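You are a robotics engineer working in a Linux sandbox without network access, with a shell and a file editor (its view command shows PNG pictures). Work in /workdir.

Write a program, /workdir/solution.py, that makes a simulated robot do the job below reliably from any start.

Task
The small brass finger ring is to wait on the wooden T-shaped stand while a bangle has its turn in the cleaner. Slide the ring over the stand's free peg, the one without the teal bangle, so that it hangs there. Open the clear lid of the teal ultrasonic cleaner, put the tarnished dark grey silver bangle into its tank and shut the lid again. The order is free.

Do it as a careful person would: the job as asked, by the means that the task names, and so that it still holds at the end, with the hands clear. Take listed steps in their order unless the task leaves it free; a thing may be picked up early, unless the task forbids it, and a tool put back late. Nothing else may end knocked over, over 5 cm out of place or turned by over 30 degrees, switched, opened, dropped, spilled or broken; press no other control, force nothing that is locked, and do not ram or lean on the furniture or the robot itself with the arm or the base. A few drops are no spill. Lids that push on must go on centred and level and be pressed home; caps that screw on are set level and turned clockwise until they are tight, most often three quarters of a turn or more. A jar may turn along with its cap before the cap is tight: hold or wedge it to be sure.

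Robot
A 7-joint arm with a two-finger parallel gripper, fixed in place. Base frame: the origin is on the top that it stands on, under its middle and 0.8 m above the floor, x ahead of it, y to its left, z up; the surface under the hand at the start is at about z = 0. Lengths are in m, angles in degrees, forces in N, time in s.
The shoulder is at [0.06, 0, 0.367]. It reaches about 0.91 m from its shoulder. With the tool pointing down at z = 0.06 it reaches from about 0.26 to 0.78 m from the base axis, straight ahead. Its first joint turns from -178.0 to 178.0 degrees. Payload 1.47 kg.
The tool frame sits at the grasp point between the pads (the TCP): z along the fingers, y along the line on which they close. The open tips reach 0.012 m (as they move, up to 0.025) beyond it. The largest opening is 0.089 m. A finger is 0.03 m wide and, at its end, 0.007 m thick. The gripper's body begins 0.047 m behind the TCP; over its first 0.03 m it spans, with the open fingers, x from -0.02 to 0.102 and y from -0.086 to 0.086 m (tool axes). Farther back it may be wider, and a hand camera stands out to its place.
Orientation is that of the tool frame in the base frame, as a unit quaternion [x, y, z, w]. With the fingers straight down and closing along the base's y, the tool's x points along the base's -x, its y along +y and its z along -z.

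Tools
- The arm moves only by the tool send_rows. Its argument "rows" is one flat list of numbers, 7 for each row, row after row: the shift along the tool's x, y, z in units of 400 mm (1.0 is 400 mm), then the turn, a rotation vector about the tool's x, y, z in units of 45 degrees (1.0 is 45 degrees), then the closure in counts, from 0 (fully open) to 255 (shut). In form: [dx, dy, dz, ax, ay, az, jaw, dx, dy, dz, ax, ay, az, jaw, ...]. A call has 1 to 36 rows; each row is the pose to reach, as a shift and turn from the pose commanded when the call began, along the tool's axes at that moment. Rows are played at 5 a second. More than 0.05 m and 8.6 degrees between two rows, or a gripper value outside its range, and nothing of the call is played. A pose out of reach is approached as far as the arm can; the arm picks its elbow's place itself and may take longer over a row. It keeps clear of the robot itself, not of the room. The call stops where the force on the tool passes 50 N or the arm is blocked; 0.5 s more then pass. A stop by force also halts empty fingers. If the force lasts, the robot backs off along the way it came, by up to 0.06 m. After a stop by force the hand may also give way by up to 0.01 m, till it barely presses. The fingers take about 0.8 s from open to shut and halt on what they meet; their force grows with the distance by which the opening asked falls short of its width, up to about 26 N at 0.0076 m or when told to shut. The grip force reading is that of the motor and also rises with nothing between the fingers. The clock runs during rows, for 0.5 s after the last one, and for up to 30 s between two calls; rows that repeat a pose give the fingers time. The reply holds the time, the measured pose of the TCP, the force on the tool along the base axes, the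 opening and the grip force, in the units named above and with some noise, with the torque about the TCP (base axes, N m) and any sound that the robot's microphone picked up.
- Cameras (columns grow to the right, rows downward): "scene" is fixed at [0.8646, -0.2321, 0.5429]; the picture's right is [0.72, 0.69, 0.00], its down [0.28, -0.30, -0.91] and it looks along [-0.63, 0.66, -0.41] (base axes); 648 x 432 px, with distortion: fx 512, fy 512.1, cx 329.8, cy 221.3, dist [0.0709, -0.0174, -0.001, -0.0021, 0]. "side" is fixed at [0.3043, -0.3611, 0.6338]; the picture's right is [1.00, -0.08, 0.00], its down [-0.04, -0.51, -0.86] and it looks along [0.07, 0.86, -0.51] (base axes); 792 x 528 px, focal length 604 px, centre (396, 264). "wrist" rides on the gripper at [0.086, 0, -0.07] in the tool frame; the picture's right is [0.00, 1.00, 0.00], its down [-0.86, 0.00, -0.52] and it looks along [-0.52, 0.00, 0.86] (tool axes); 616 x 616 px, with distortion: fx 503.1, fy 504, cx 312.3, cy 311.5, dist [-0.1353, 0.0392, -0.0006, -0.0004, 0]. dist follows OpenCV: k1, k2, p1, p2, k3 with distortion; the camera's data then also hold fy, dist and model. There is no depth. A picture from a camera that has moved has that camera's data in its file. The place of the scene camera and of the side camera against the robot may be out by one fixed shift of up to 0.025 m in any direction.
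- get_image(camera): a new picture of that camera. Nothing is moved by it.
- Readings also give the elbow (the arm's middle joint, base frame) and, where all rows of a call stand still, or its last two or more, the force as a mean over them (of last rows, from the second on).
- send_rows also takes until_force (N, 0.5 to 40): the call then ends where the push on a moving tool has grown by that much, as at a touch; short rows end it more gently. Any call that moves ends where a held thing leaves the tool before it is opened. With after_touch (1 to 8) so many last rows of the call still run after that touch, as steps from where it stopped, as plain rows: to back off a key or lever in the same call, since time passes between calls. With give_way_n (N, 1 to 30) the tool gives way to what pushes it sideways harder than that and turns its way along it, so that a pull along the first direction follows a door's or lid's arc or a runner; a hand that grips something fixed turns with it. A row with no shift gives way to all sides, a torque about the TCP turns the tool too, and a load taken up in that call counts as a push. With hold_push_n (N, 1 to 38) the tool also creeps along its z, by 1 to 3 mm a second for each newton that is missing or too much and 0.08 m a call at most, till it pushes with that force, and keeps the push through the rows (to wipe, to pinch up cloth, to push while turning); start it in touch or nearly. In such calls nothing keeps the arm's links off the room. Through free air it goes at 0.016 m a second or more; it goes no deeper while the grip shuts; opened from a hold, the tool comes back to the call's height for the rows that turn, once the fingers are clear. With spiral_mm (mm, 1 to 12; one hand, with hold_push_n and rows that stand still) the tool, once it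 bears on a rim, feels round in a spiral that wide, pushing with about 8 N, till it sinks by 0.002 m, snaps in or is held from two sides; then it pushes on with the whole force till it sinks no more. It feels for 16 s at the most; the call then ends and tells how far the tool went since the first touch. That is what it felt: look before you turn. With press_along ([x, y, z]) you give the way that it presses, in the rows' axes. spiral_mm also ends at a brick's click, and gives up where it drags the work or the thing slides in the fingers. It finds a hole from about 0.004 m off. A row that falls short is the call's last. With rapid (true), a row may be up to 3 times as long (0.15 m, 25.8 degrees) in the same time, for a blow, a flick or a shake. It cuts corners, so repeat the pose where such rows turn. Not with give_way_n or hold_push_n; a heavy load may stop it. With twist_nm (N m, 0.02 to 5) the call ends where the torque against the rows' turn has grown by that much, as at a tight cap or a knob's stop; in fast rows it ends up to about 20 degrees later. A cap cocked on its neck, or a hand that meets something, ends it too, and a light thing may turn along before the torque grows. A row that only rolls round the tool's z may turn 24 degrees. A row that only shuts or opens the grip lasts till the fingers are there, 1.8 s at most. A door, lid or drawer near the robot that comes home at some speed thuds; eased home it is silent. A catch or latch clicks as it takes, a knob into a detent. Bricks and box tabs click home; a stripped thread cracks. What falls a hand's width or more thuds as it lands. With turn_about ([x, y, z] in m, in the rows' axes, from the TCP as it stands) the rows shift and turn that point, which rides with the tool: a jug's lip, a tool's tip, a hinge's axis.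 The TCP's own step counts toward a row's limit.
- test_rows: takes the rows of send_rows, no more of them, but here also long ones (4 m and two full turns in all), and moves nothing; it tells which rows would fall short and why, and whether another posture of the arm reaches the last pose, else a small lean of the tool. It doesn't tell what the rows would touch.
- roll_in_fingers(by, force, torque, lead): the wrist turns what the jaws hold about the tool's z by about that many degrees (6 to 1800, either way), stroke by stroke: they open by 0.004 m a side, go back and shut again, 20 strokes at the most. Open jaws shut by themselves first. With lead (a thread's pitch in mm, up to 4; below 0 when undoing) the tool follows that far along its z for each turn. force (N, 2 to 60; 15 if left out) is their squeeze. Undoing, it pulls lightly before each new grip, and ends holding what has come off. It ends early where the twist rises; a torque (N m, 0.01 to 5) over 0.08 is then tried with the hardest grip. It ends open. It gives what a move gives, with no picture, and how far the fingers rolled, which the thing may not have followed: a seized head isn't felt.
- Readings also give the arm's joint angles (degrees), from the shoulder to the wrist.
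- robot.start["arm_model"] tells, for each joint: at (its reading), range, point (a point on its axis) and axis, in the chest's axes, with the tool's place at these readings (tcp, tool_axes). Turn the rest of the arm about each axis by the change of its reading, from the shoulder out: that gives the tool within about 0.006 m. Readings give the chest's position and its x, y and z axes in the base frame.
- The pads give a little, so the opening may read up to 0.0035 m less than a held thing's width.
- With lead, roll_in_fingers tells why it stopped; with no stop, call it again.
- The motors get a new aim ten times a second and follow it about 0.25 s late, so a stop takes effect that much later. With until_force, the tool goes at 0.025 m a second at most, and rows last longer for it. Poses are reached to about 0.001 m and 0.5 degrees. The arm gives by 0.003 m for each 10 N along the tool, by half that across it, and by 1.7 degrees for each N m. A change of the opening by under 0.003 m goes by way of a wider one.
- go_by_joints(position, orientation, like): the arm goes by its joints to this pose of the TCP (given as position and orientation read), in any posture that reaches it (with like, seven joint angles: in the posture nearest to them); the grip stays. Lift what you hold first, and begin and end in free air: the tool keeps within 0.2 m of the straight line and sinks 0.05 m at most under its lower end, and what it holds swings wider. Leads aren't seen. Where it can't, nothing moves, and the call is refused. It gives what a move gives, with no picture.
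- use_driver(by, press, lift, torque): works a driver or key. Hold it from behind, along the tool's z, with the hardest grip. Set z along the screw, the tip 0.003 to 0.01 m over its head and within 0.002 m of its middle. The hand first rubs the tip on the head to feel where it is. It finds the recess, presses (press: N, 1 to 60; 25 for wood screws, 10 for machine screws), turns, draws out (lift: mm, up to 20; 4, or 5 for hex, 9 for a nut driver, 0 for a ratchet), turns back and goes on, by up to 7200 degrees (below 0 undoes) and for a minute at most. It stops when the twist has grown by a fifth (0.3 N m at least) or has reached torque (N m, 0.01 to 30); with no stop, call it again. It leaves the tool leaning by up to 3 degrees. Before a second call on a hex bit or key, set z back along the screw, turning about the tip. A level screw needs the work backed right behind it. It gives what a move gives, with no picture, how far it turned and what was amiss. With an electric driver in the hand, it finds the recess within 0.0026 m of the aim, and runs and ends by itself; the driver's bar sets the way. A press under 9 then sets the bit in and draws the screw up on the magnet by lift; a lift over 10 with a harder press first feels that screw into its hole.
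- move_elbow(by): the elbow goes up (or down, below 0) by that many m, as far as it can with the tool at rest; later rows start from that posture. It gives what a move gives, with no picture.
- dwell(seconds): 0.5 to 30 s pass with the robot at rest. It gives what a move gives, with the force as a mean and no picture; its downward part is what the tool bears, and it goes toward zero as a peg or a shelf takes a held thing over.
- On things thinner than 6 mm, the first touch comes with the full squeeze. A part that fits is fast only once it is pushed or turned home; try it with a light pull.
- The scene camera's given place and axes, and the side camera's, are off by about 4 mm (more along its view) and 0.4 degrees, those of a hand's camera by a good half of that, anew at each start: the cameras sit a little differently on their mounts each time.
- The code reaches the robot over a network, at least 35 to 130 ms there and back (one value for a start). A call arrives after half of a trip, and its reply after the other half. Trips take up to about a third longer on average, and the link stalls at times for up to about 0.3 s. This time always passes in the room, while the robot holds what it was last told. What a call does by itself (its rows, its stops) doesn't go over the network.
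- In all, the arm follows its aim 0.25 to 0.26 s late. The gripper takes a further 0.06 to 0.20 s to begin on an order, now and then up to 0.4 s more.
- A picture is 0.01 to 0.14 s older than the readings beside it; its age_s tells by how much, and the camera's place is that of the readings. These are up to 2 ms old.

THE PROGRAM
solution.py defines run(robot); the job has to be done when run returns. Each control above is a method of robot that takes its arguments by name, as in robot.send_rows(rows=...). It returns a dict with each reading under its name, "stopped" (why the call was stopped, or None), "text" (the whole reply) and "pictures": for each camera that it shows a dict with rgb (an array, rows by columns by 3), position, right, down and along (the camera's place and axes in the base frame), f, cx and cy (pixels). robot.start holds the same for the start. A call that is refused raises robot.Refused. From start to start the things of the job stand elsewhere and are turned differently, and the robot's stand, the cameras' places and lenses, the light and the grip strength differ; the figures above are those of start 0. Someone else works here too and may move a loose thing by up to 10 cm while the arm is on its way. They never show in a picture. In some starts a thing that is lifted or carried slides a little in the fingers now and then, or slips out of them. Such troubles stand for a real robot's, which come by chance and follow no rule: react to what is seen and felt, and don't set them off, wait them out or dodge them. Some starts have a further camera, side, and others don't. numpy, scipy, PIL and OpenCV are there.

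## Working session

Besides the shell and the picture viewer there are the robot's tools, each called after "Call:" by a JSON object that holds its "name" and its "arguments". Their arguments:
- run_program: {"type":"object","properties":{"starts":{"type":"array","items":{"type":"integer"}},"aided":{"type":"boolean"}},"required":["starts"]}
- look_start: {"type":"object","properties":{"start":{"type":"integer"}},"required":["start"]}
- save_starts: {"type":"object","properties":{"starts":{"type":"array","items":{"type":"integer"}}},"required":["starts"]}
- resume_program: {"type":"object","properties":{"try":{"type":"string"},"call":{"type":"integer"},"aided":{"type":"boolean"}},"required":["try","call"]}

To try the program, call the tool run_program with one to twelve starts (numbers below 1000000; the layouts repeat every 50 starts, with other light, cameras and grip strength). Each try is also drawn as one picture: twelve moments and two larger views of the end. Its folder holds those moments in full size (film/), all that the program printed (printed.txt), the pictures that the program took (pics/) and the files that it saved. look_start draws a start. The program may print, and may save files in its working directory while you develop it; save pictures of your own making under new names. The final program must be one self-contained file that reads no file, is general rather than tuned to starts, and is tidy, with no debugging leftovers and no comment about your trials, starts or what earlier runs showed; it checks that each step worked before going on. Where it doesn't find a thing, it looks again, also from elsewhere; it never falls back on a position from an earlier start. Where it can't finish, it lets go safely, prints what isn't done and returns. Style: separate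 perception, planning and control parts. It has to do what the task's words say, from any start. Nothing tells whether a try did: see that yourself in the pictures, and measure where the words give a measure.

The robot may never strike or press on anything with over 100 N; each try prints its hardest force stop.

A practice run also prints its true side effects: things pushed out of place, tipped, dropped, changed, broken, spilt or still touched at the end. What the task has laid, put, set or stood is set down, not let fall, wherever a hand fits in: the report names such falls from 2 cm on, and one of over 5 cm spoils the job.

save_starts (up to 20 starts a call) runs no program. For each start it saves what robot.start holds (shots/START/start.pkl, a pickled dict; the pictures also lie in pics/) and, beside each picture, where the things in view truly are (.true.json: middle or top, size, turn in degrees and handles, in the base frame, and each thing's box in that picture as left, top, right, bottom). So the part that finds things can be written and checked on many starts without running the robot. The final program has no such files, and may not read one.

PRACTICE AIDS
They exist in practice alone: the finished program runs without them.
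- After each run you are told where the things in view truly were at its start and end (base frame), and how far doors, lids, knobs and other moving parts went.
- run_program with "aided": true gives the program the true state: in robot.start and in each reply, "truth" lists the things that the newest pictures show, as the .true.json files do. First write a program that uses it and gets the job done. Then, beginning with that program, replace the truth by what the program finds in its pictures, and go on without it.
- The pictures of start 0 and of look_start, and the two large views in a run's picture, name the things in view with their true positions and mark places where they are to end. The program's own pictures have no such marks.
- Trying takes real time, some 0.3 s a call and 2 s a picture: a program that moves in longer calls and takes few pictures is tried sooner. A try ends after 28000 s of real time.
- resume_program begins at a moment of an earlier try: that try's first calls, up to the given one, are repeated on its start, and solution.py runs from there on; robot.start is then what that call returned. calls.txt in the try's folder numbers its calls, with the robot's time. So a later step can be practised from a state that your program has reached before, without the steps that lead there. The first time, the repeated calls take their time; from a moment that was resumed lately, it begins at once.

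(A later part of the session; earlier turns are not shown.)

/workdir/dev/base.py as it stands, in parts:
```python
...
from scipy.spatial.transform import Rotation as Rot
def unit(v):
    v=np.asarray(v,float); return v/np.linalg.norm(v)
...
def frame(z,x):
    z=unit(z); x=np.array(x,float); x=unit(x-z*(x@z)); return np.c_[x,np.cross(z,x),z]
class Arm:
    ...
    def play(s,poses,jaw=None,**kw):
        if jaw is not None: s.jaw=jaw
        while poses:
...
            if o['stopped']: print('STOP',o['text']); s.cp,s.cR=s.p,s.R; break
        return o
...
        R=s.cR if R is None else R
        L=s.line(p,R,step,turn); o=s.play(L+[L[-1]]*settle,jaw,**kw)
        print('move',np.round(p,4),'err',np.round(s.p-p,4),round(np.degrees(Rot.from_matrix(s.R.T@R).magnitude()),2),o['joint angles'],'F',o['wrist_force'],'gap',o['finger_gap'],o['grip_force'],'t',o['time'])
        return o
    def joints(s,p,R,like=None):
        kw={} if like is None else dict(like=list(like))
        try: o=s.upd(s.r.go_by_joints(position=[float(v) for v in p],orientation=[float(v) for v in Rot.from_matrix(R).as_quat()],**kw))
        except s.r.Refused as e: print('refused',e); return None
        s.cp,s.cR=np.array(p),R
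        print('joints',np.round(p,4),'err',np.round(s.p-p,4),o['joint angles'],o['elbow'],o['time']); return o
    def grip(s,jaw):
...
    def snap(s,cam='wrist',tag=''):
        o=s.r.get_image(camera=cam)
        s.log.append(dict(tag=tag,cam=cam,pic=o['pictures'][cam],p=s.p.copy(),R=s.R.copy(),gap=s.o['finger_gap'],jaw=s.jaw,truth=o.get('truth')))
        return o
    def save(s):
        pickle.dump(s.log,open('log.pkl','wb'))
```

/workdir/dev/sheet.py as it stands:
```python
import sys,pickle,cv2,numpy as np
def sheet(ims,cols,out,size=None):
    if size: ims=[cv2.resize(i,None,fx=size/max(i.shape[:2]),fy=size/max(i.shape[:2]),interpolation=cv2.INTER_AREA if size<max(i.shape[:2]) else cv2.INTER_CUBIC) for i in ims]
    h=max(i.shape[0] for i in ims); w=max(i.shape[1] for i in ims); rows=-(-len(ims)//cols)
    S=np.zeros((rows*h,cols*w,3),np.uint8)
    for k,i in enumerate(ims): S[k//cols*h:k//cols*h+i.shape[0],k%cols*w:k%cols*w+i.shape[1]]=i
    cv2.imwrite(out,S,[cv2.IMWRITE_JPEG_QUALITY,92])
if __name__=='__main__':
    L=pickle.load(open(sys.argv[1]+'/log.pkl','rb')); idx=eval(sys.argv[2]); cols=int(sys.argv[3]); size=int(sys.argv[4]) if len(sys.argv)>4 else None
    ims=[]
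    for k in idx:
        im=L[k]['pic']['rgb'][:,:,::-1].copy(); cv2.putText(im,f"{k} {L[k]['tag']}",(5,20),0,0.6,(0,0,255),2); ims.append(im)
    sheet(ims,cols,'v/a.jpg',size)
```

View /workdir/runs/005_start0/film.png

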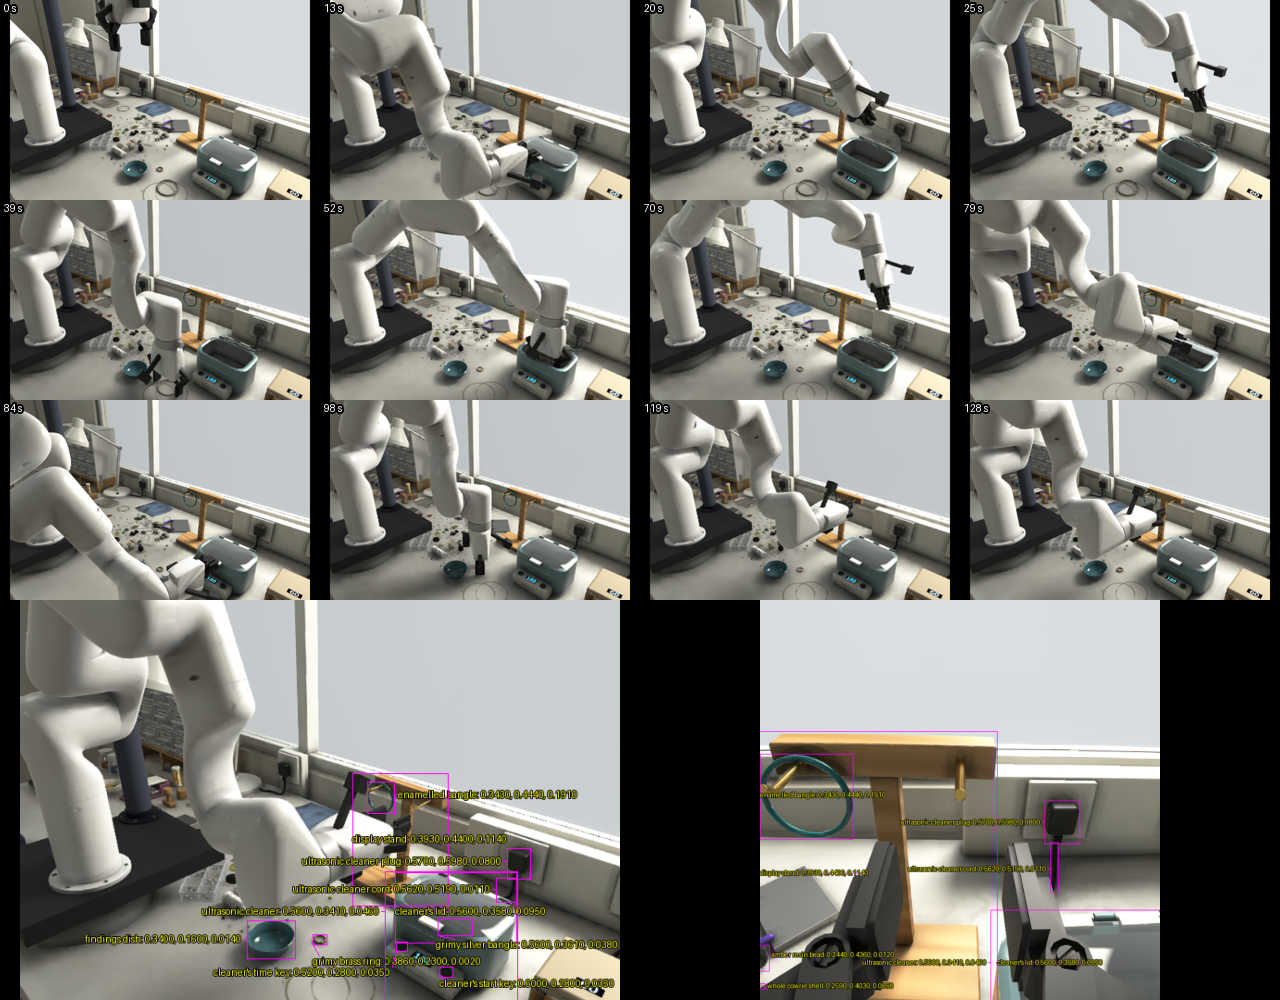

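```bash
cd /workdir; python dev/sheet.py runs/005_start0 "[1,10,11,15,16,20,26,27,30]" 3 560; grep -n . runs/005_start0/calls.txt | sed -n 62,74p
```

```text
62:62 87.5 s send_rows
63:63 87.5 s get_image
64:64 89.5 s send_rows
65:65 91.9 s go_by_joints
66:66 94.2 s send_rows
67:67 94.3 s get_image
68:68 97.5 s send_rows
69:69 98.9 s send_rows
70:70 100.2 s send_rows
71:71 100.3 s get_image
72:72 101.3 s send_rows
73:73 101.4 s get_image
74:74 103.6 s send_rows
```

View /workdir/v/a.jpg

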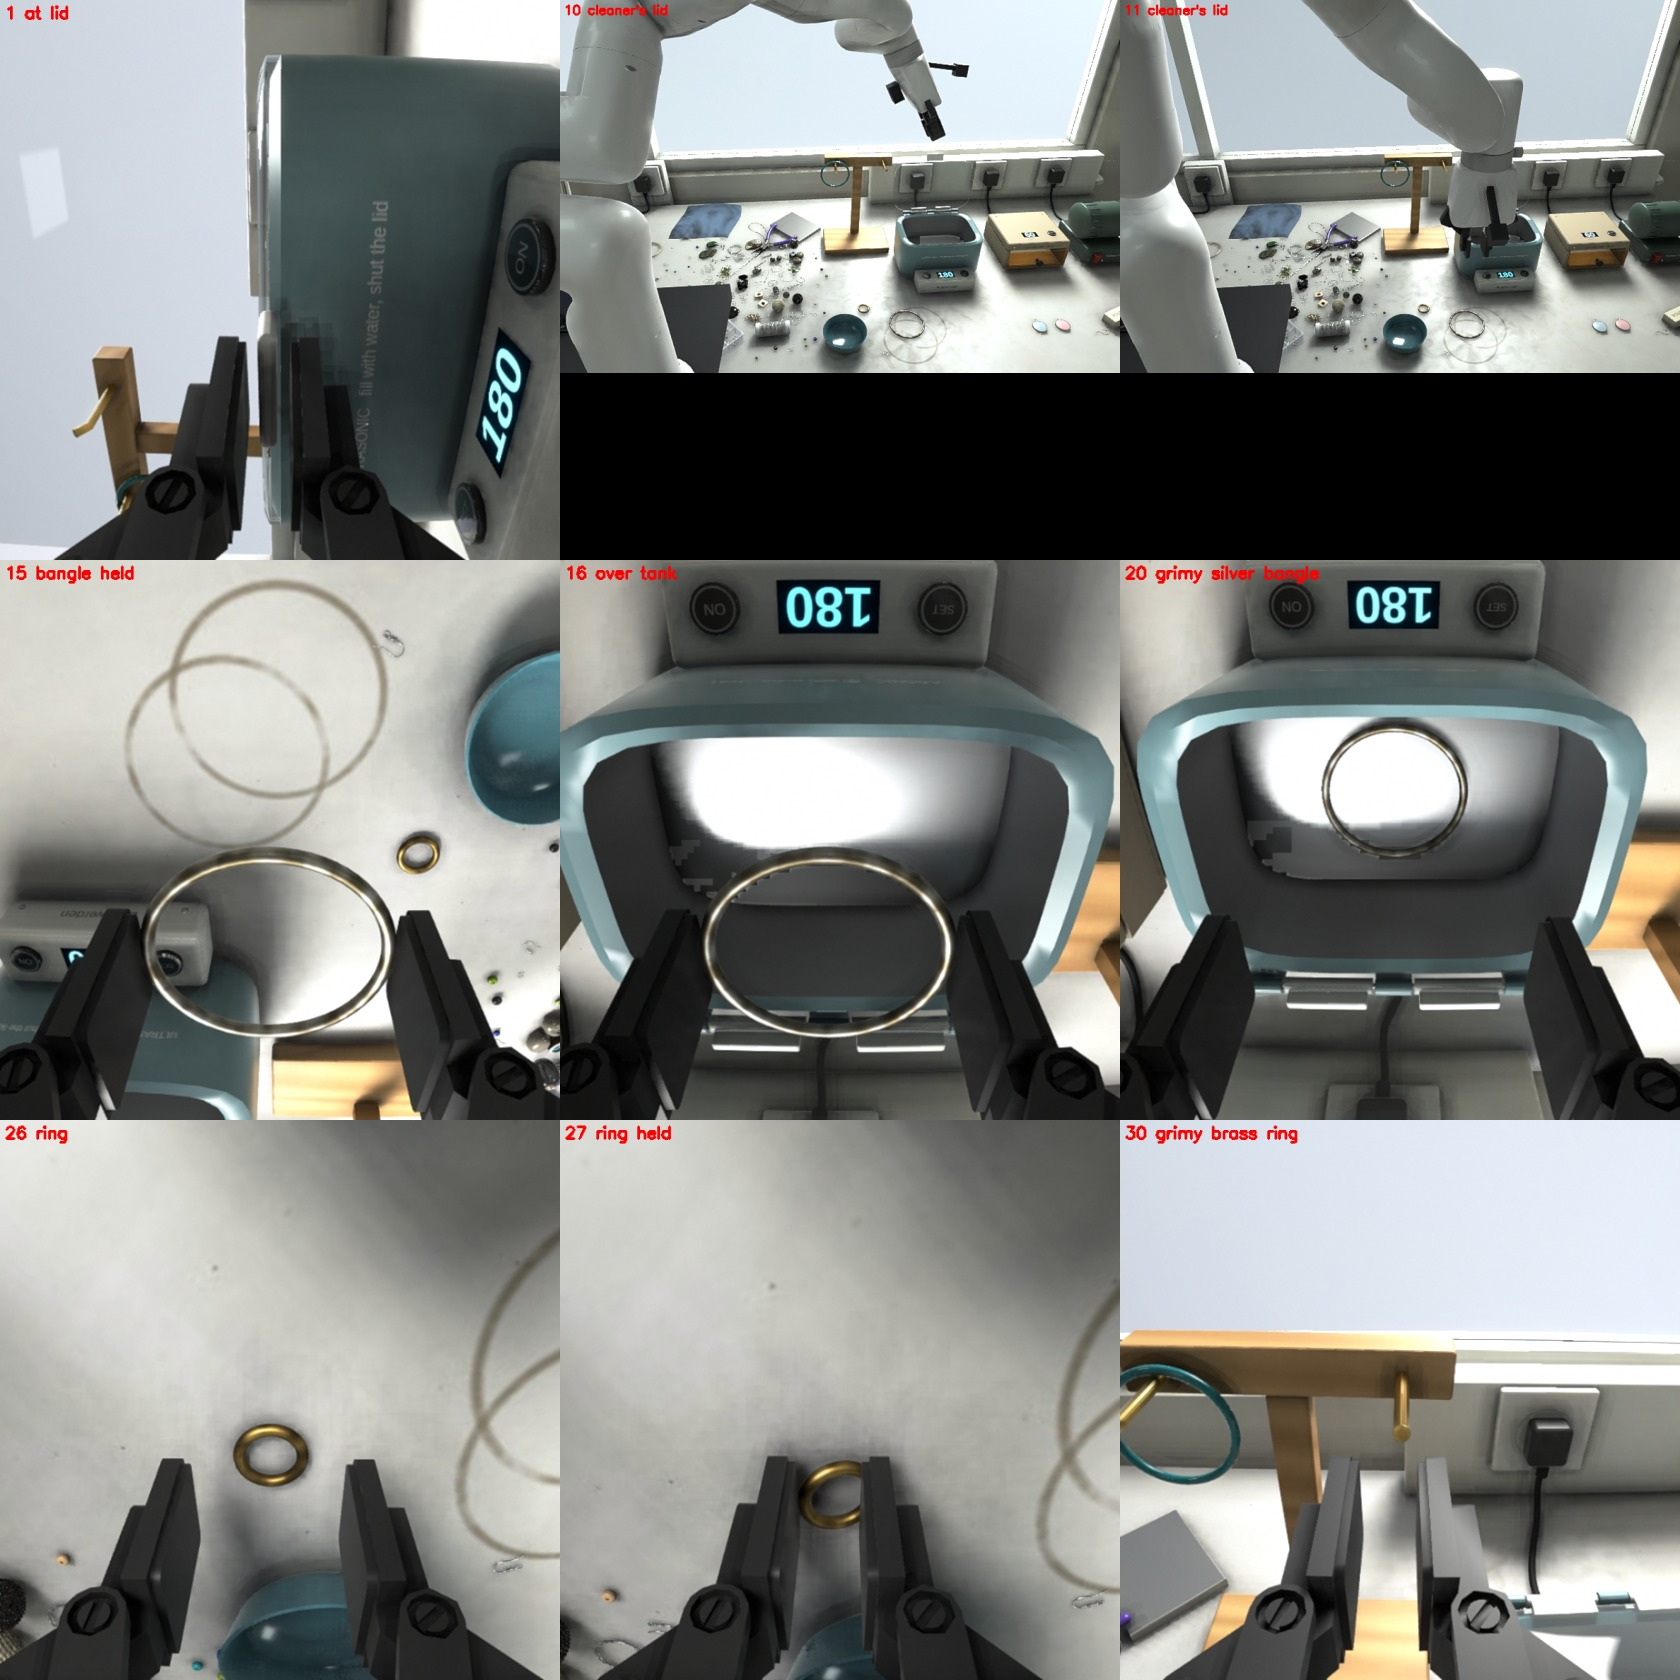

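```bash
cd /workdir && cat > dev/e4.py <<'E'
def jaw(g): return float(np.clip(255*(1-g/0.0889),0,255))
def tip(g): return np.sqrt(0.055**2-((g-0.018)/2)**2)-0.0299
def truth(a,name,cam='wrist'):
    o=a.snap(cam,name)
    for t in o['truth']:
        if t['name']==name:
            print('   TRUTH',{k:v for k,v in t.items() if k in('centre','now','tilt','yaw')},'in tool',np.round(a.R.T@(t['centre']-a.p),4)); return np.array(t['centre'])
def st(a,s): o=a.o; print('  ',s,o['position'],o['wrist_force'],o.get('mean force'),o['finger_gap'],o['grip_force'],o['stopped'])
def run(robot):
    a=Arm(robot); N='grimy brass ring'
    G=frame([0,0,-1],[0.7,0.7,0]); H=frame([0,1,0],[0,0,1])
    c=np.array([0.384,0.232,0.002])
    a.joints([0.384,0.232,0.25],G,[35,0,0,140,0,40,-10])
    for h,g1,two in ((0,0.020,0),(0,0.014,0),(0,0.0,0),(-0.001,0.014,0),(0.0005,0.014,0),(0,0.014,1)):
        print('=====',h,g1,two)
        a.move(c*[1,1,0]+[0,0,0.035],G,jaw(0.032),step=0.02); c=truth(a,N)
        a.move(c*[1,1,0]+[0,0,0.020],G,step=0.002,until_force=3,settle=0); st(a,'touch')
        if h: a.move(a.p+[0,0,h]); st(a,'adj')
        if two:
            a.grip(jaw(0.020)); st(a,'grip')
            a.move(a.p+[0,0,0.004]); st(a,'lift')
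        a.grip(jaw(g1)); st(a,'grip'); a.snap(tag='gripped')
        a.move(a.p+[0,0,0.03],step=0.005); st(a,'lift'); truth(a,N)
        if a.o['finger_gap']>0.021:
            p=a.p.copy()
            a.move([0.44,0.25,0.16],step=0.02); a.move([0.44,0.28,0.2],H); st(a,'level'); truth(a,N)
            a.move([0.44,0.25,0.16],G); a.move(p,step=0.02); truth(a,N)
            a.move(p*[1,1,0]+[0,0,0.02],step=0.003,until_force=3,settle=0); st(a,'down')
        a.grip(jaw(0.032))
    a.save()
E
sed -i "s/print('STOP',o\['text'\])/print('STOP',o['stopped'])/; s/^        print('move'/        if VERB: print('move'/; s/^def unit/VERB=0\ndef unit/" dev/base.py
cat dev/base.py dev/e4.py > solution.py
```

```text
(no output)
```

Call:
{"name": "run_program", "arguments": {"starts": [0], "aided": true}}

```text
start 0: the program ran to its end; ended at 160 s after 95 calls; force stops 0; side effects: none; picture: runs/006_start0/film.png
truly, at the start (base frame, m): grimy brass ring middle [0.384, 0.232, 0.002], turned 72.0 degrees; right peg of the stand top [0.447, 0.43, 0.215], turned 0.0 degrees; cleaner's lid middle [0.56, 0.358, 0.095], turned to -0.0 degrees (shut 0.0, open 100.0); grimy silver bangle middle [0.461, 0.187, 0.002], turned -96.0 degrees; cleaner's tank top [0.56, 0.36, 0.035], turned 0.0 degrees; enamelled bangle middle [0.343, 0.444, 0.191], turned 0.0 degrees; findings dish middle [0.34, 0.16, 0.014], turned 0.0 degrees; ear wire middle [0.411, 0.125, 0.001], turned 64.0 degrees
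truly, at the end (base frame, m): grimy brass ring middle [0.384, 0.229, 0.002], turned 74.0 degrees; right peg of the stand top [0.447, 0.43, 0.215], turned 0.0 degrees; cleaner's lid middle [0.56, 0.358, 0.095], turned to -0.0 degrees (shut 0.0, open 100.0); grimy silver bangle middle [0.461, 0.187, 0.002], turned -96.0 degrees; findings dish middle [0.34, 0.16, 0.014], turned 0.0 degrees; small wooden bead middle [0.289, 0.253, 0.002], turned 104.0 degrees; ear wire middle [0.411, 0.125, 0.001], turned 64.0 degrees; small glass bead middle [0.286, 0.166, 0.002], turned 168.0 degrees; wire hoop middle [0.254, 0.228, 0.002], turned -160.0 degrees; wire hoop middle [0.251, 0.228, 0.001], turned -165.0 degrees; beaded ball middle [0.254, 0.26, 0.011], turned 32.0 degrees; cleaner's time key middle [0.52, 0.28, 0.035], slid to -0.0 (shut 0.0, open 0.002); frosted round bead middle [0.231, 0.276, 0.007], turned 0.0 degrees; crochet bead middle [0.216, 0.244, 0.013], turned 8.0 degrees; crystal drop earring middle [0.234, 0.3, 0.004], turned 29.0 degrees; silver thread spool middle [0.209, 0.187, 0.012], turned -178.0 degrees
truly, parts that move: cleaner's lid turns from 0 (shut) to 100 (open) degrees: -0 at the start, -0 to -0 on the way, -0 at the end; cleaner's time key slides from 0 (shut) to 2 (open) mm: -0 at the start, -0 to -0 on the way, -0 at the end; cleaner's start key slides from 0 (shut) to 2 (open) mm: -0 at the start, -0 to -0 on the way, -0 at the end; threaded glass bead turns from -152 (shut) to 168 (open) degrees: -0 at the start, -0 to -0 on the way, -0 at the end
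0.4, 0.2, 0.2] [0.0, 0.06, 0.82] 0.0235 22.9 None
   lift [0.3848, 0.2318, 0.0552] [-0.1, 0.0, 0.1] [-0.03, 0.09, -0.39] 0.0235 23.0 None
   TRUTH {'centre': [0.384, 0.231, 0.032], 'yaw': 73.0, 'tilt': 1} in tool [-0.001  -0.      0.0232]
   level [0.4401, 0.2792, 0.1996] [0.4, 0.5, -0.7] [0.2, 0.18, 0.14] 0.0235 23.0 None
   TRUTH {'centre': [0.44, 0.303, 0.199], 'yaw': -179.0, 'tilt': 90} in tool [-0.0006  0.0001  0.0238]
   TRUTH {'centre': [0.384, 0.23, 0.031], 'yaw': 73.0, 'tilt': 1} in tool [-0.0011  0.0001  0.0237]
STOP stopped in row 12: the force on the tool changed by as much as was asked; the commanded pose now lies on the row's line, as far along as the tool got
   down [0.3858, 0.2298, 0.0253] [-0.3, -0.2, 0.7] None 0.0235 23.7 stopped in row 12: the force on the tool changed by as much as was asked; the commanded pose now lies on the row's line, as far along as the tool got
===== 0 0.014 1
   TRUTH {'centre': [0.385, 0.229, 0.002], 'yaw': 74.0, 'tilt': 0} in tool [-0.0006  0.0032  0.0322]
STOP stopped in row 8: the force on the tool changed by as much as was asked; the commanded pose now lies on the row's line, as far along as the tool got
   touch [0.3838, 0.231, 0.0249] [0.5, -0.2, -0.5] None 0.032 0.0 stopped in row 8: the force on the tool changed by as much as was asked; the commanded pose now lies on the row's line, as far along as the tool got
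   grip [0.3832, 0.2304, 0.0252] [0.0, 0.9, -0.9] [0.01, -0.14, 0.98] 0.0236 10.4 None
   lift [0.3831, 0.2307, 0.029] [-0.6, 0.6, -0.9] [-0.03, 0.37, 0.3] 0.0236 10.6 None
   grip [0.3831, 0.2307, 0.0289] [-0.6, 0.6, -1.0] [-0.26, -0.04, -0.01] 0.0236 24.6 None
   lift [0.3833, 0.2302, 0.0592] [0.2, -0.8, 0.4] [-0.19, 0.0, 0.01] 0.0236 24.9 None
   TRUTH {'centre': [0.383, 0.23, 0.036], 'yaw': 74.0, 'tilt': 0} in tool [-0.0003 -0.0001  0.0232]
   level [0.4398, 0.2793, 0.2001] [-0.3, 0.6, -0.1] [0.0, 0.21, -0.16] 0.0236 25.2 None
   TRUTH {'centre': [0.44, 0.303, 0.199], 'yaw': -180.0, 'tilt': 90} in tool [-0.001   0.0002  0.0237]
   TRUTH {'centre': [0.383, 0.228, 0.036], 'yaw': 74.0, 'tilt': 1} in tool [-0.0014  0.0003  0.0229]
STOP stopped in row 14: the force on the tool changed by as much as was asked; the commanded pose now lies on the row's line, as far along as the tool got
   down [0.3826, 0.2297, 0.0252] [-1.0, 0.1, 0.7] None 0.0236 24.9 stopped in row 14: the force on the tool changed by as much as was asked; the commanded pose now lies on the row's line, as far along as the tool got
```

```bash
cd /workdir; ls; ls dev runs; cat dev/base.py; cat dev/vis.py
```

```text
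dev
pics
runs
shots
solution.py
start0
tab.py
v
dev:
ba.py
base.py
e1.py
e2.py
e3.py
e4.py
m_finger.py
m_stand.py
mount0.npy
mount1.npy
sheet.py
vis.py

runs:
003_start0
004_start0
005_start0
006_start0
import numpy as np, cv2, pickle, time
from scipy.spatial.transform import Rotation as Rot
VERB=0
def unit(v):
    v=np.asarray(v,float); return v/np.linalg.norm(v)
CAM_P=np.array([0.086,0,-0.07]); CAM_R=np.array([[0,1,0],[-0.856,0,-0.517],[-0.517,0,0.856]]).T
def look_pose(cam,target,down):
    a=unit(np.array(target)-cam); d=np.array(down,float); d=unit(d-a*(d@a)); r=np.cross(d,a)
    R=Rot.from_matrix(np.c_[r,d,a]@CAM_R.T).as_matrix()
    return np.array(cam)-R@CAM_P,R
def frame(z,x):
    z=unit(z); x=np.array(x,float); x=unit(x-z*(x@z)); return np.c_[x,np.cross(z,x),z]
class Arm:
    def __init__(s,robot):
        s.r=robot; s.jaw=0; s.upd(robot.start); s.log=[]; s.cp,s.cR=s.p,s.R
    def upd(s,o):
        s.o=o; s.p=np.array(o['position']); s.R=Rot.from_quat(o['orientation']).as_matrix(); return o
    def rows(s,poses,jaw):
        out=[]
        for p,R in poses:
            out+=list(s.cR.T@(p-s.cp)/0.4)+list(Rot.from_matrix(s.cR.T@R).as_rotvec()/np.radians(45))+[jaw]
        return [float(v) for v in out]
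    def line(s,p,R,step=0.04,turn=7.5):
        p=np.array(p,float); rv=Rot.from_matrix(s.cR.T@R).as_rotvec()
        n=int(max(1,np.ceil(np.linalg.norm(p-s.cp)/step),np.ceil(np.degrees(np.linalg.norm(rv))/turn)))
        return [(s.cp+(p-s.cp)*k/n,s.cR@Rot.from_rotvec(rv*k/n).as_matrix()) for k in range(1,n+1)]
    def play(s,poses,jaw=None,**kw):
        if jaw is not None: s.jaw=jaw
        while poses:
            o=s.upd(s.r.send_rows(rows=s.rows(poses[:36],s.jaw),**kw)); s.cp,s.cR=poses[:36][-1]; poses=poses[36:]
            if o['stopped']: print('STOP',o['stopped']); s.cp,s.cR=s.p,s.R; break
        return o
    def move(s,p,R=None,jaw=None,step=0.04,turn=7.5,settle=3,**kw):
        R=s.cR if R is None else R
        L=s.line(p,R,step,turn); o=s.play(L+[L[-1]]*settle,jaw,**kw)
        if VERB: print('move',np.round(p,4),'err',np.round(s.p-p,4),round(np.degrees(Rot.from_matrix(s.R.T@R).magnitude()),2),o['joint angles'],'F',o['wrist_force'],'gap',o['finger_gap'],o['grip_force'],'t',o['time'])
        return o
    def joints(s,p,R,like=None):
        kw={} if like is None else dict(like=list(like))
        try: o=s.upd(s.r.go_by_joints(position=[float(v) for v in p],orientation=[float(v) for v in Rot.from_matrix(R).as_quat()],**kw))
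        except s.r.Refused as e: print('refused',e); return None
        s.cp,s.cR=np.array(p),R
        print('joints',np.round(p,4),'err',np.round(s.p-p,4),o['joint angles'],o['elbow'],o['time']); return o
    def grip(s,jaw):
        return s.play([(s.cp,s.cR)]*2,jaw)
    def snap(s,cam='wrist',tag=''):
        o=s.r.get_image(camera=cam)
        s.log.append(dict(tag=tag,cam=cam,pic=o['pictures'][cam],p=s.p.copy(),R=s.R.copy(),gap=s.o['finger_gap'],jaw=s.jaw,truth=o.get('truth')))
        return o
    def save(s):
        pickle.dump(s.log,open('log.pkl','wb'))
import numpy as np, cv2
from scipy.spatial.transform import Rotation as Rot
from scipy.optimize import least_squares
class View:
    def __init__(s,pic,mount=np.zeros(6)):
        R=Rot.from_matrix(np.c_[pic['right'],pic['down'],pic['along']]).as_matrix()
        s.pos=np.asarray(pic['position'])+R@mount[:3]; s.R=R@Rot.from_rotvec(mount[3:]).as_matrix()
        s.f=np.array([pic['f'],pic.get('fy',pic['f'])]); s.c=np.array([pic['cx'],pic['cy']]); s.dist=pic.get('dist',np.zeros(5))
        s.raw=pic['rgb']; rgb=s.raw.astype(np.float32)
        px=rgb[::4,::4].reshape(-1,3); px=px[(px.max(1)<250)&(px.min(1)>50)]
        w=np.median(px/px.mean(1,keepdims=True),0)
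        s.rgb=rgb/w.astype(np.float32)
    def norm(s,P):
        q=(P-s.pos)@s.R; return q[...,:2]/np.maximum(q[...,2:],1e-3)
    def project(s,P):
        n=s.norm(P); x,y=n[...,0],n[...,1]; r=np.minimum(x*x+y*y,1.5); k1,k2,p1,p2,k3=s.dist
        g=1+r*(k1+r*(k2+r*k3))
        return np.stack([x*g+2*p1*x*y+p2*(r+2*x*x),y*g+p1*(r+2*y*y)+2*p2*x*y],-1)*s.f+s.c
    def ray(s,uv):
        K=np.array([[s.f[0],0,s.c[0]],[0,s.f[1],s.c[1]],[0,0,1]])
        n=cv2.undistortPointsIter(np.array(uv,float).reshape(-1,1,2),K,np.array(s.dist,float),None,None,(3,30,1e-9))[:,0]
        d=np.c_[n,np.ones(len(n))]@s.R.T; return d/np.linalg.norm(d,axis=1)[:,None]
    def chan(s,k):
        r,g,b=cv2.split(s.rgb)
        return {'warm':r-b,'teal':(g+b)/2-r,'light':(r+g+b)/3,'dark':-(r+g+b)/3,'grey':r-(g+b)/2}[k]
def sample(im,uv):
    uv=uv.astype(np.float32); return cv2.remap(im,uv[...,0],uv[...,1],cv2.INTER_LINEAR,borderMode=cv2.BORDER_REPLICATE)
def outline(v,parts,spacing=4,union=True):
    hulls=[];off=0
    for p in parts:
        n=(v.norm(p)*v.f).astype(np.float32); h=cv2.convexHull(n,returnPoints=False)[:,0]; hulls.append((h+off,n[h])); off+=len(p)
    I=[];J=[];T=[]
    for k,(h,n) in enumerate(hulls):
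        seg=np.linalg.norm(np.roll(n,-1,0)-n,axis=1); cum=np.r_[0,np.cumsum(seg)]
        if cum[-1]>6000: continue
        d=np.arange(spacing/2,cum[-1],spacing); e=np.searchsorted(cum,d)-1; t=(d-cum[e])/seg[e]
        q=n[e]+(np.roll(n,-1,0)-n)[e]*t[:,None]; keep=np.ones(len(q),bool)
        for m,(h2,n2) in enumerate(hulls):
            if m!=k and union: keep&=np.array([cv2.pointPolygonTest(n2,tuple(map(float,a)),True)<-0.3 for a in q],bool)
        I+=list(h[e][keep]);J+=list(np.roll(h,-1)[e][keep]);T+=list(t[keep])
    return np.array(I,int),np.array(J,int),np.array(T)[:,None]
def measure(v,parts,ch,reach,thr=4,mask=None):
    V=np.vstack(parts); I,J,T=outline(v,parts); P=V[I]*(1-T)+V[J]*T; uv=v.project(P)
    t=v.project(P+(V[J]-V[I])*1e-3)-uv; t/=np.linalg.norm(t,axis=1)[:,None]+1e-12; n=np.c_[t[:,1],-t[:,0]]
    s=np.arange(-reach-1,reach+1.01,0.5); im=cv2.GaussianBlur(v.chan(ch),(0,0),0.8)
    pr=sample(im,uv[:,None]+n[:,None]*s[None,:,None]); g=pr[:,:-2]-pr[:,2:]
    k=np.clip(g.argmax(1),1,g.shape[1]-2); r=np.arange(len(k)); a,b,c=g[r,k-1],g[r,k],g[r,k+1]
    w=np.clip(g-0.5*b[:,None],0,None)*(abs(np.arange(g.shape[1])-k[:,None])<=4)
    d=(w*s[1:-1]).sum(1)/(w.sum(1)+1e-9)
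    h,wd=im.shape; ok=(b>thr)&(b>=a)&(b>=c)&(uv.min(1)>3)&(uv[:,0]<wd-4)&(uv[:,1]<h-4)
    if mask is not None: ok&=mask(uv)
    return I[ok],J[ok],T[ok],(uv+n*d[:,None])[ok],n[ok]
def fit(views,build,x0,reaches=(10,6,3,2,2),mask=None,prior=1e-3):
    x=np.array(x0,float)
    for reach in reaches:
        obs=[(v,g,measure(v,parts,ch,reach,mask=mask)) for v in views for g,(parts,ch) in enumerate(build(x))]
        def res(y):
            B=[np.vstack(p) for p,_ in build(y)]
            return np.concatenate([((v.project(B[g][I]*(1-T)+B[g][J]*T)-q)*n).sum(1) for v,g,(I,J,T,q,n) in obs]+[(y-x0)/prior*0.1])
        r=least_squares(res,x,loss='cauchy',f_scale=max(0.7,reach/4),x_scale=1e-3,max_nfev=15); x=r.x
    return x,r.fun
def draw(v,groups,scale=1,col=(255,0,255)):
    im=cv2.resize(v.raw[:,:,::-1],None,fx=scale,fy=scale,interpolation=cv2.INTER_CUBIC)
    for parts,ch in groups:
        V=np.vstack(parts); I,J,T=outline(v,parts,3)
        for u in (v.project(V[I]*(1-T)+V[J]*T)+.5)*scale-.5:
            if abs(u).max()<1e4: cv2.circle(im,tuple(np.round(u*16).astype(int)),10,col,-1,cv2.LINE_AA,4)
    return im
def box(x0,x1,y0,y1,z0,z1): return np.array([[x,y,z] for x in(x0,x1) for y in(y0,y1) for z in(z0,z1)])
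def rod(a,b,r,n=16):
    a,b=np.array(a,float),np.array(b,float); d=(b-a)/np.linalg.norm(b-a); u=np.array([1.,0,0]); w=np.cross(d,u); t=np.arange(n)*2*np.pi/n
    c=r*(np.outer(np.cos(t),u)+np.outer(np.sin(t),w)); return np.vstack([a+c,b+c])
```

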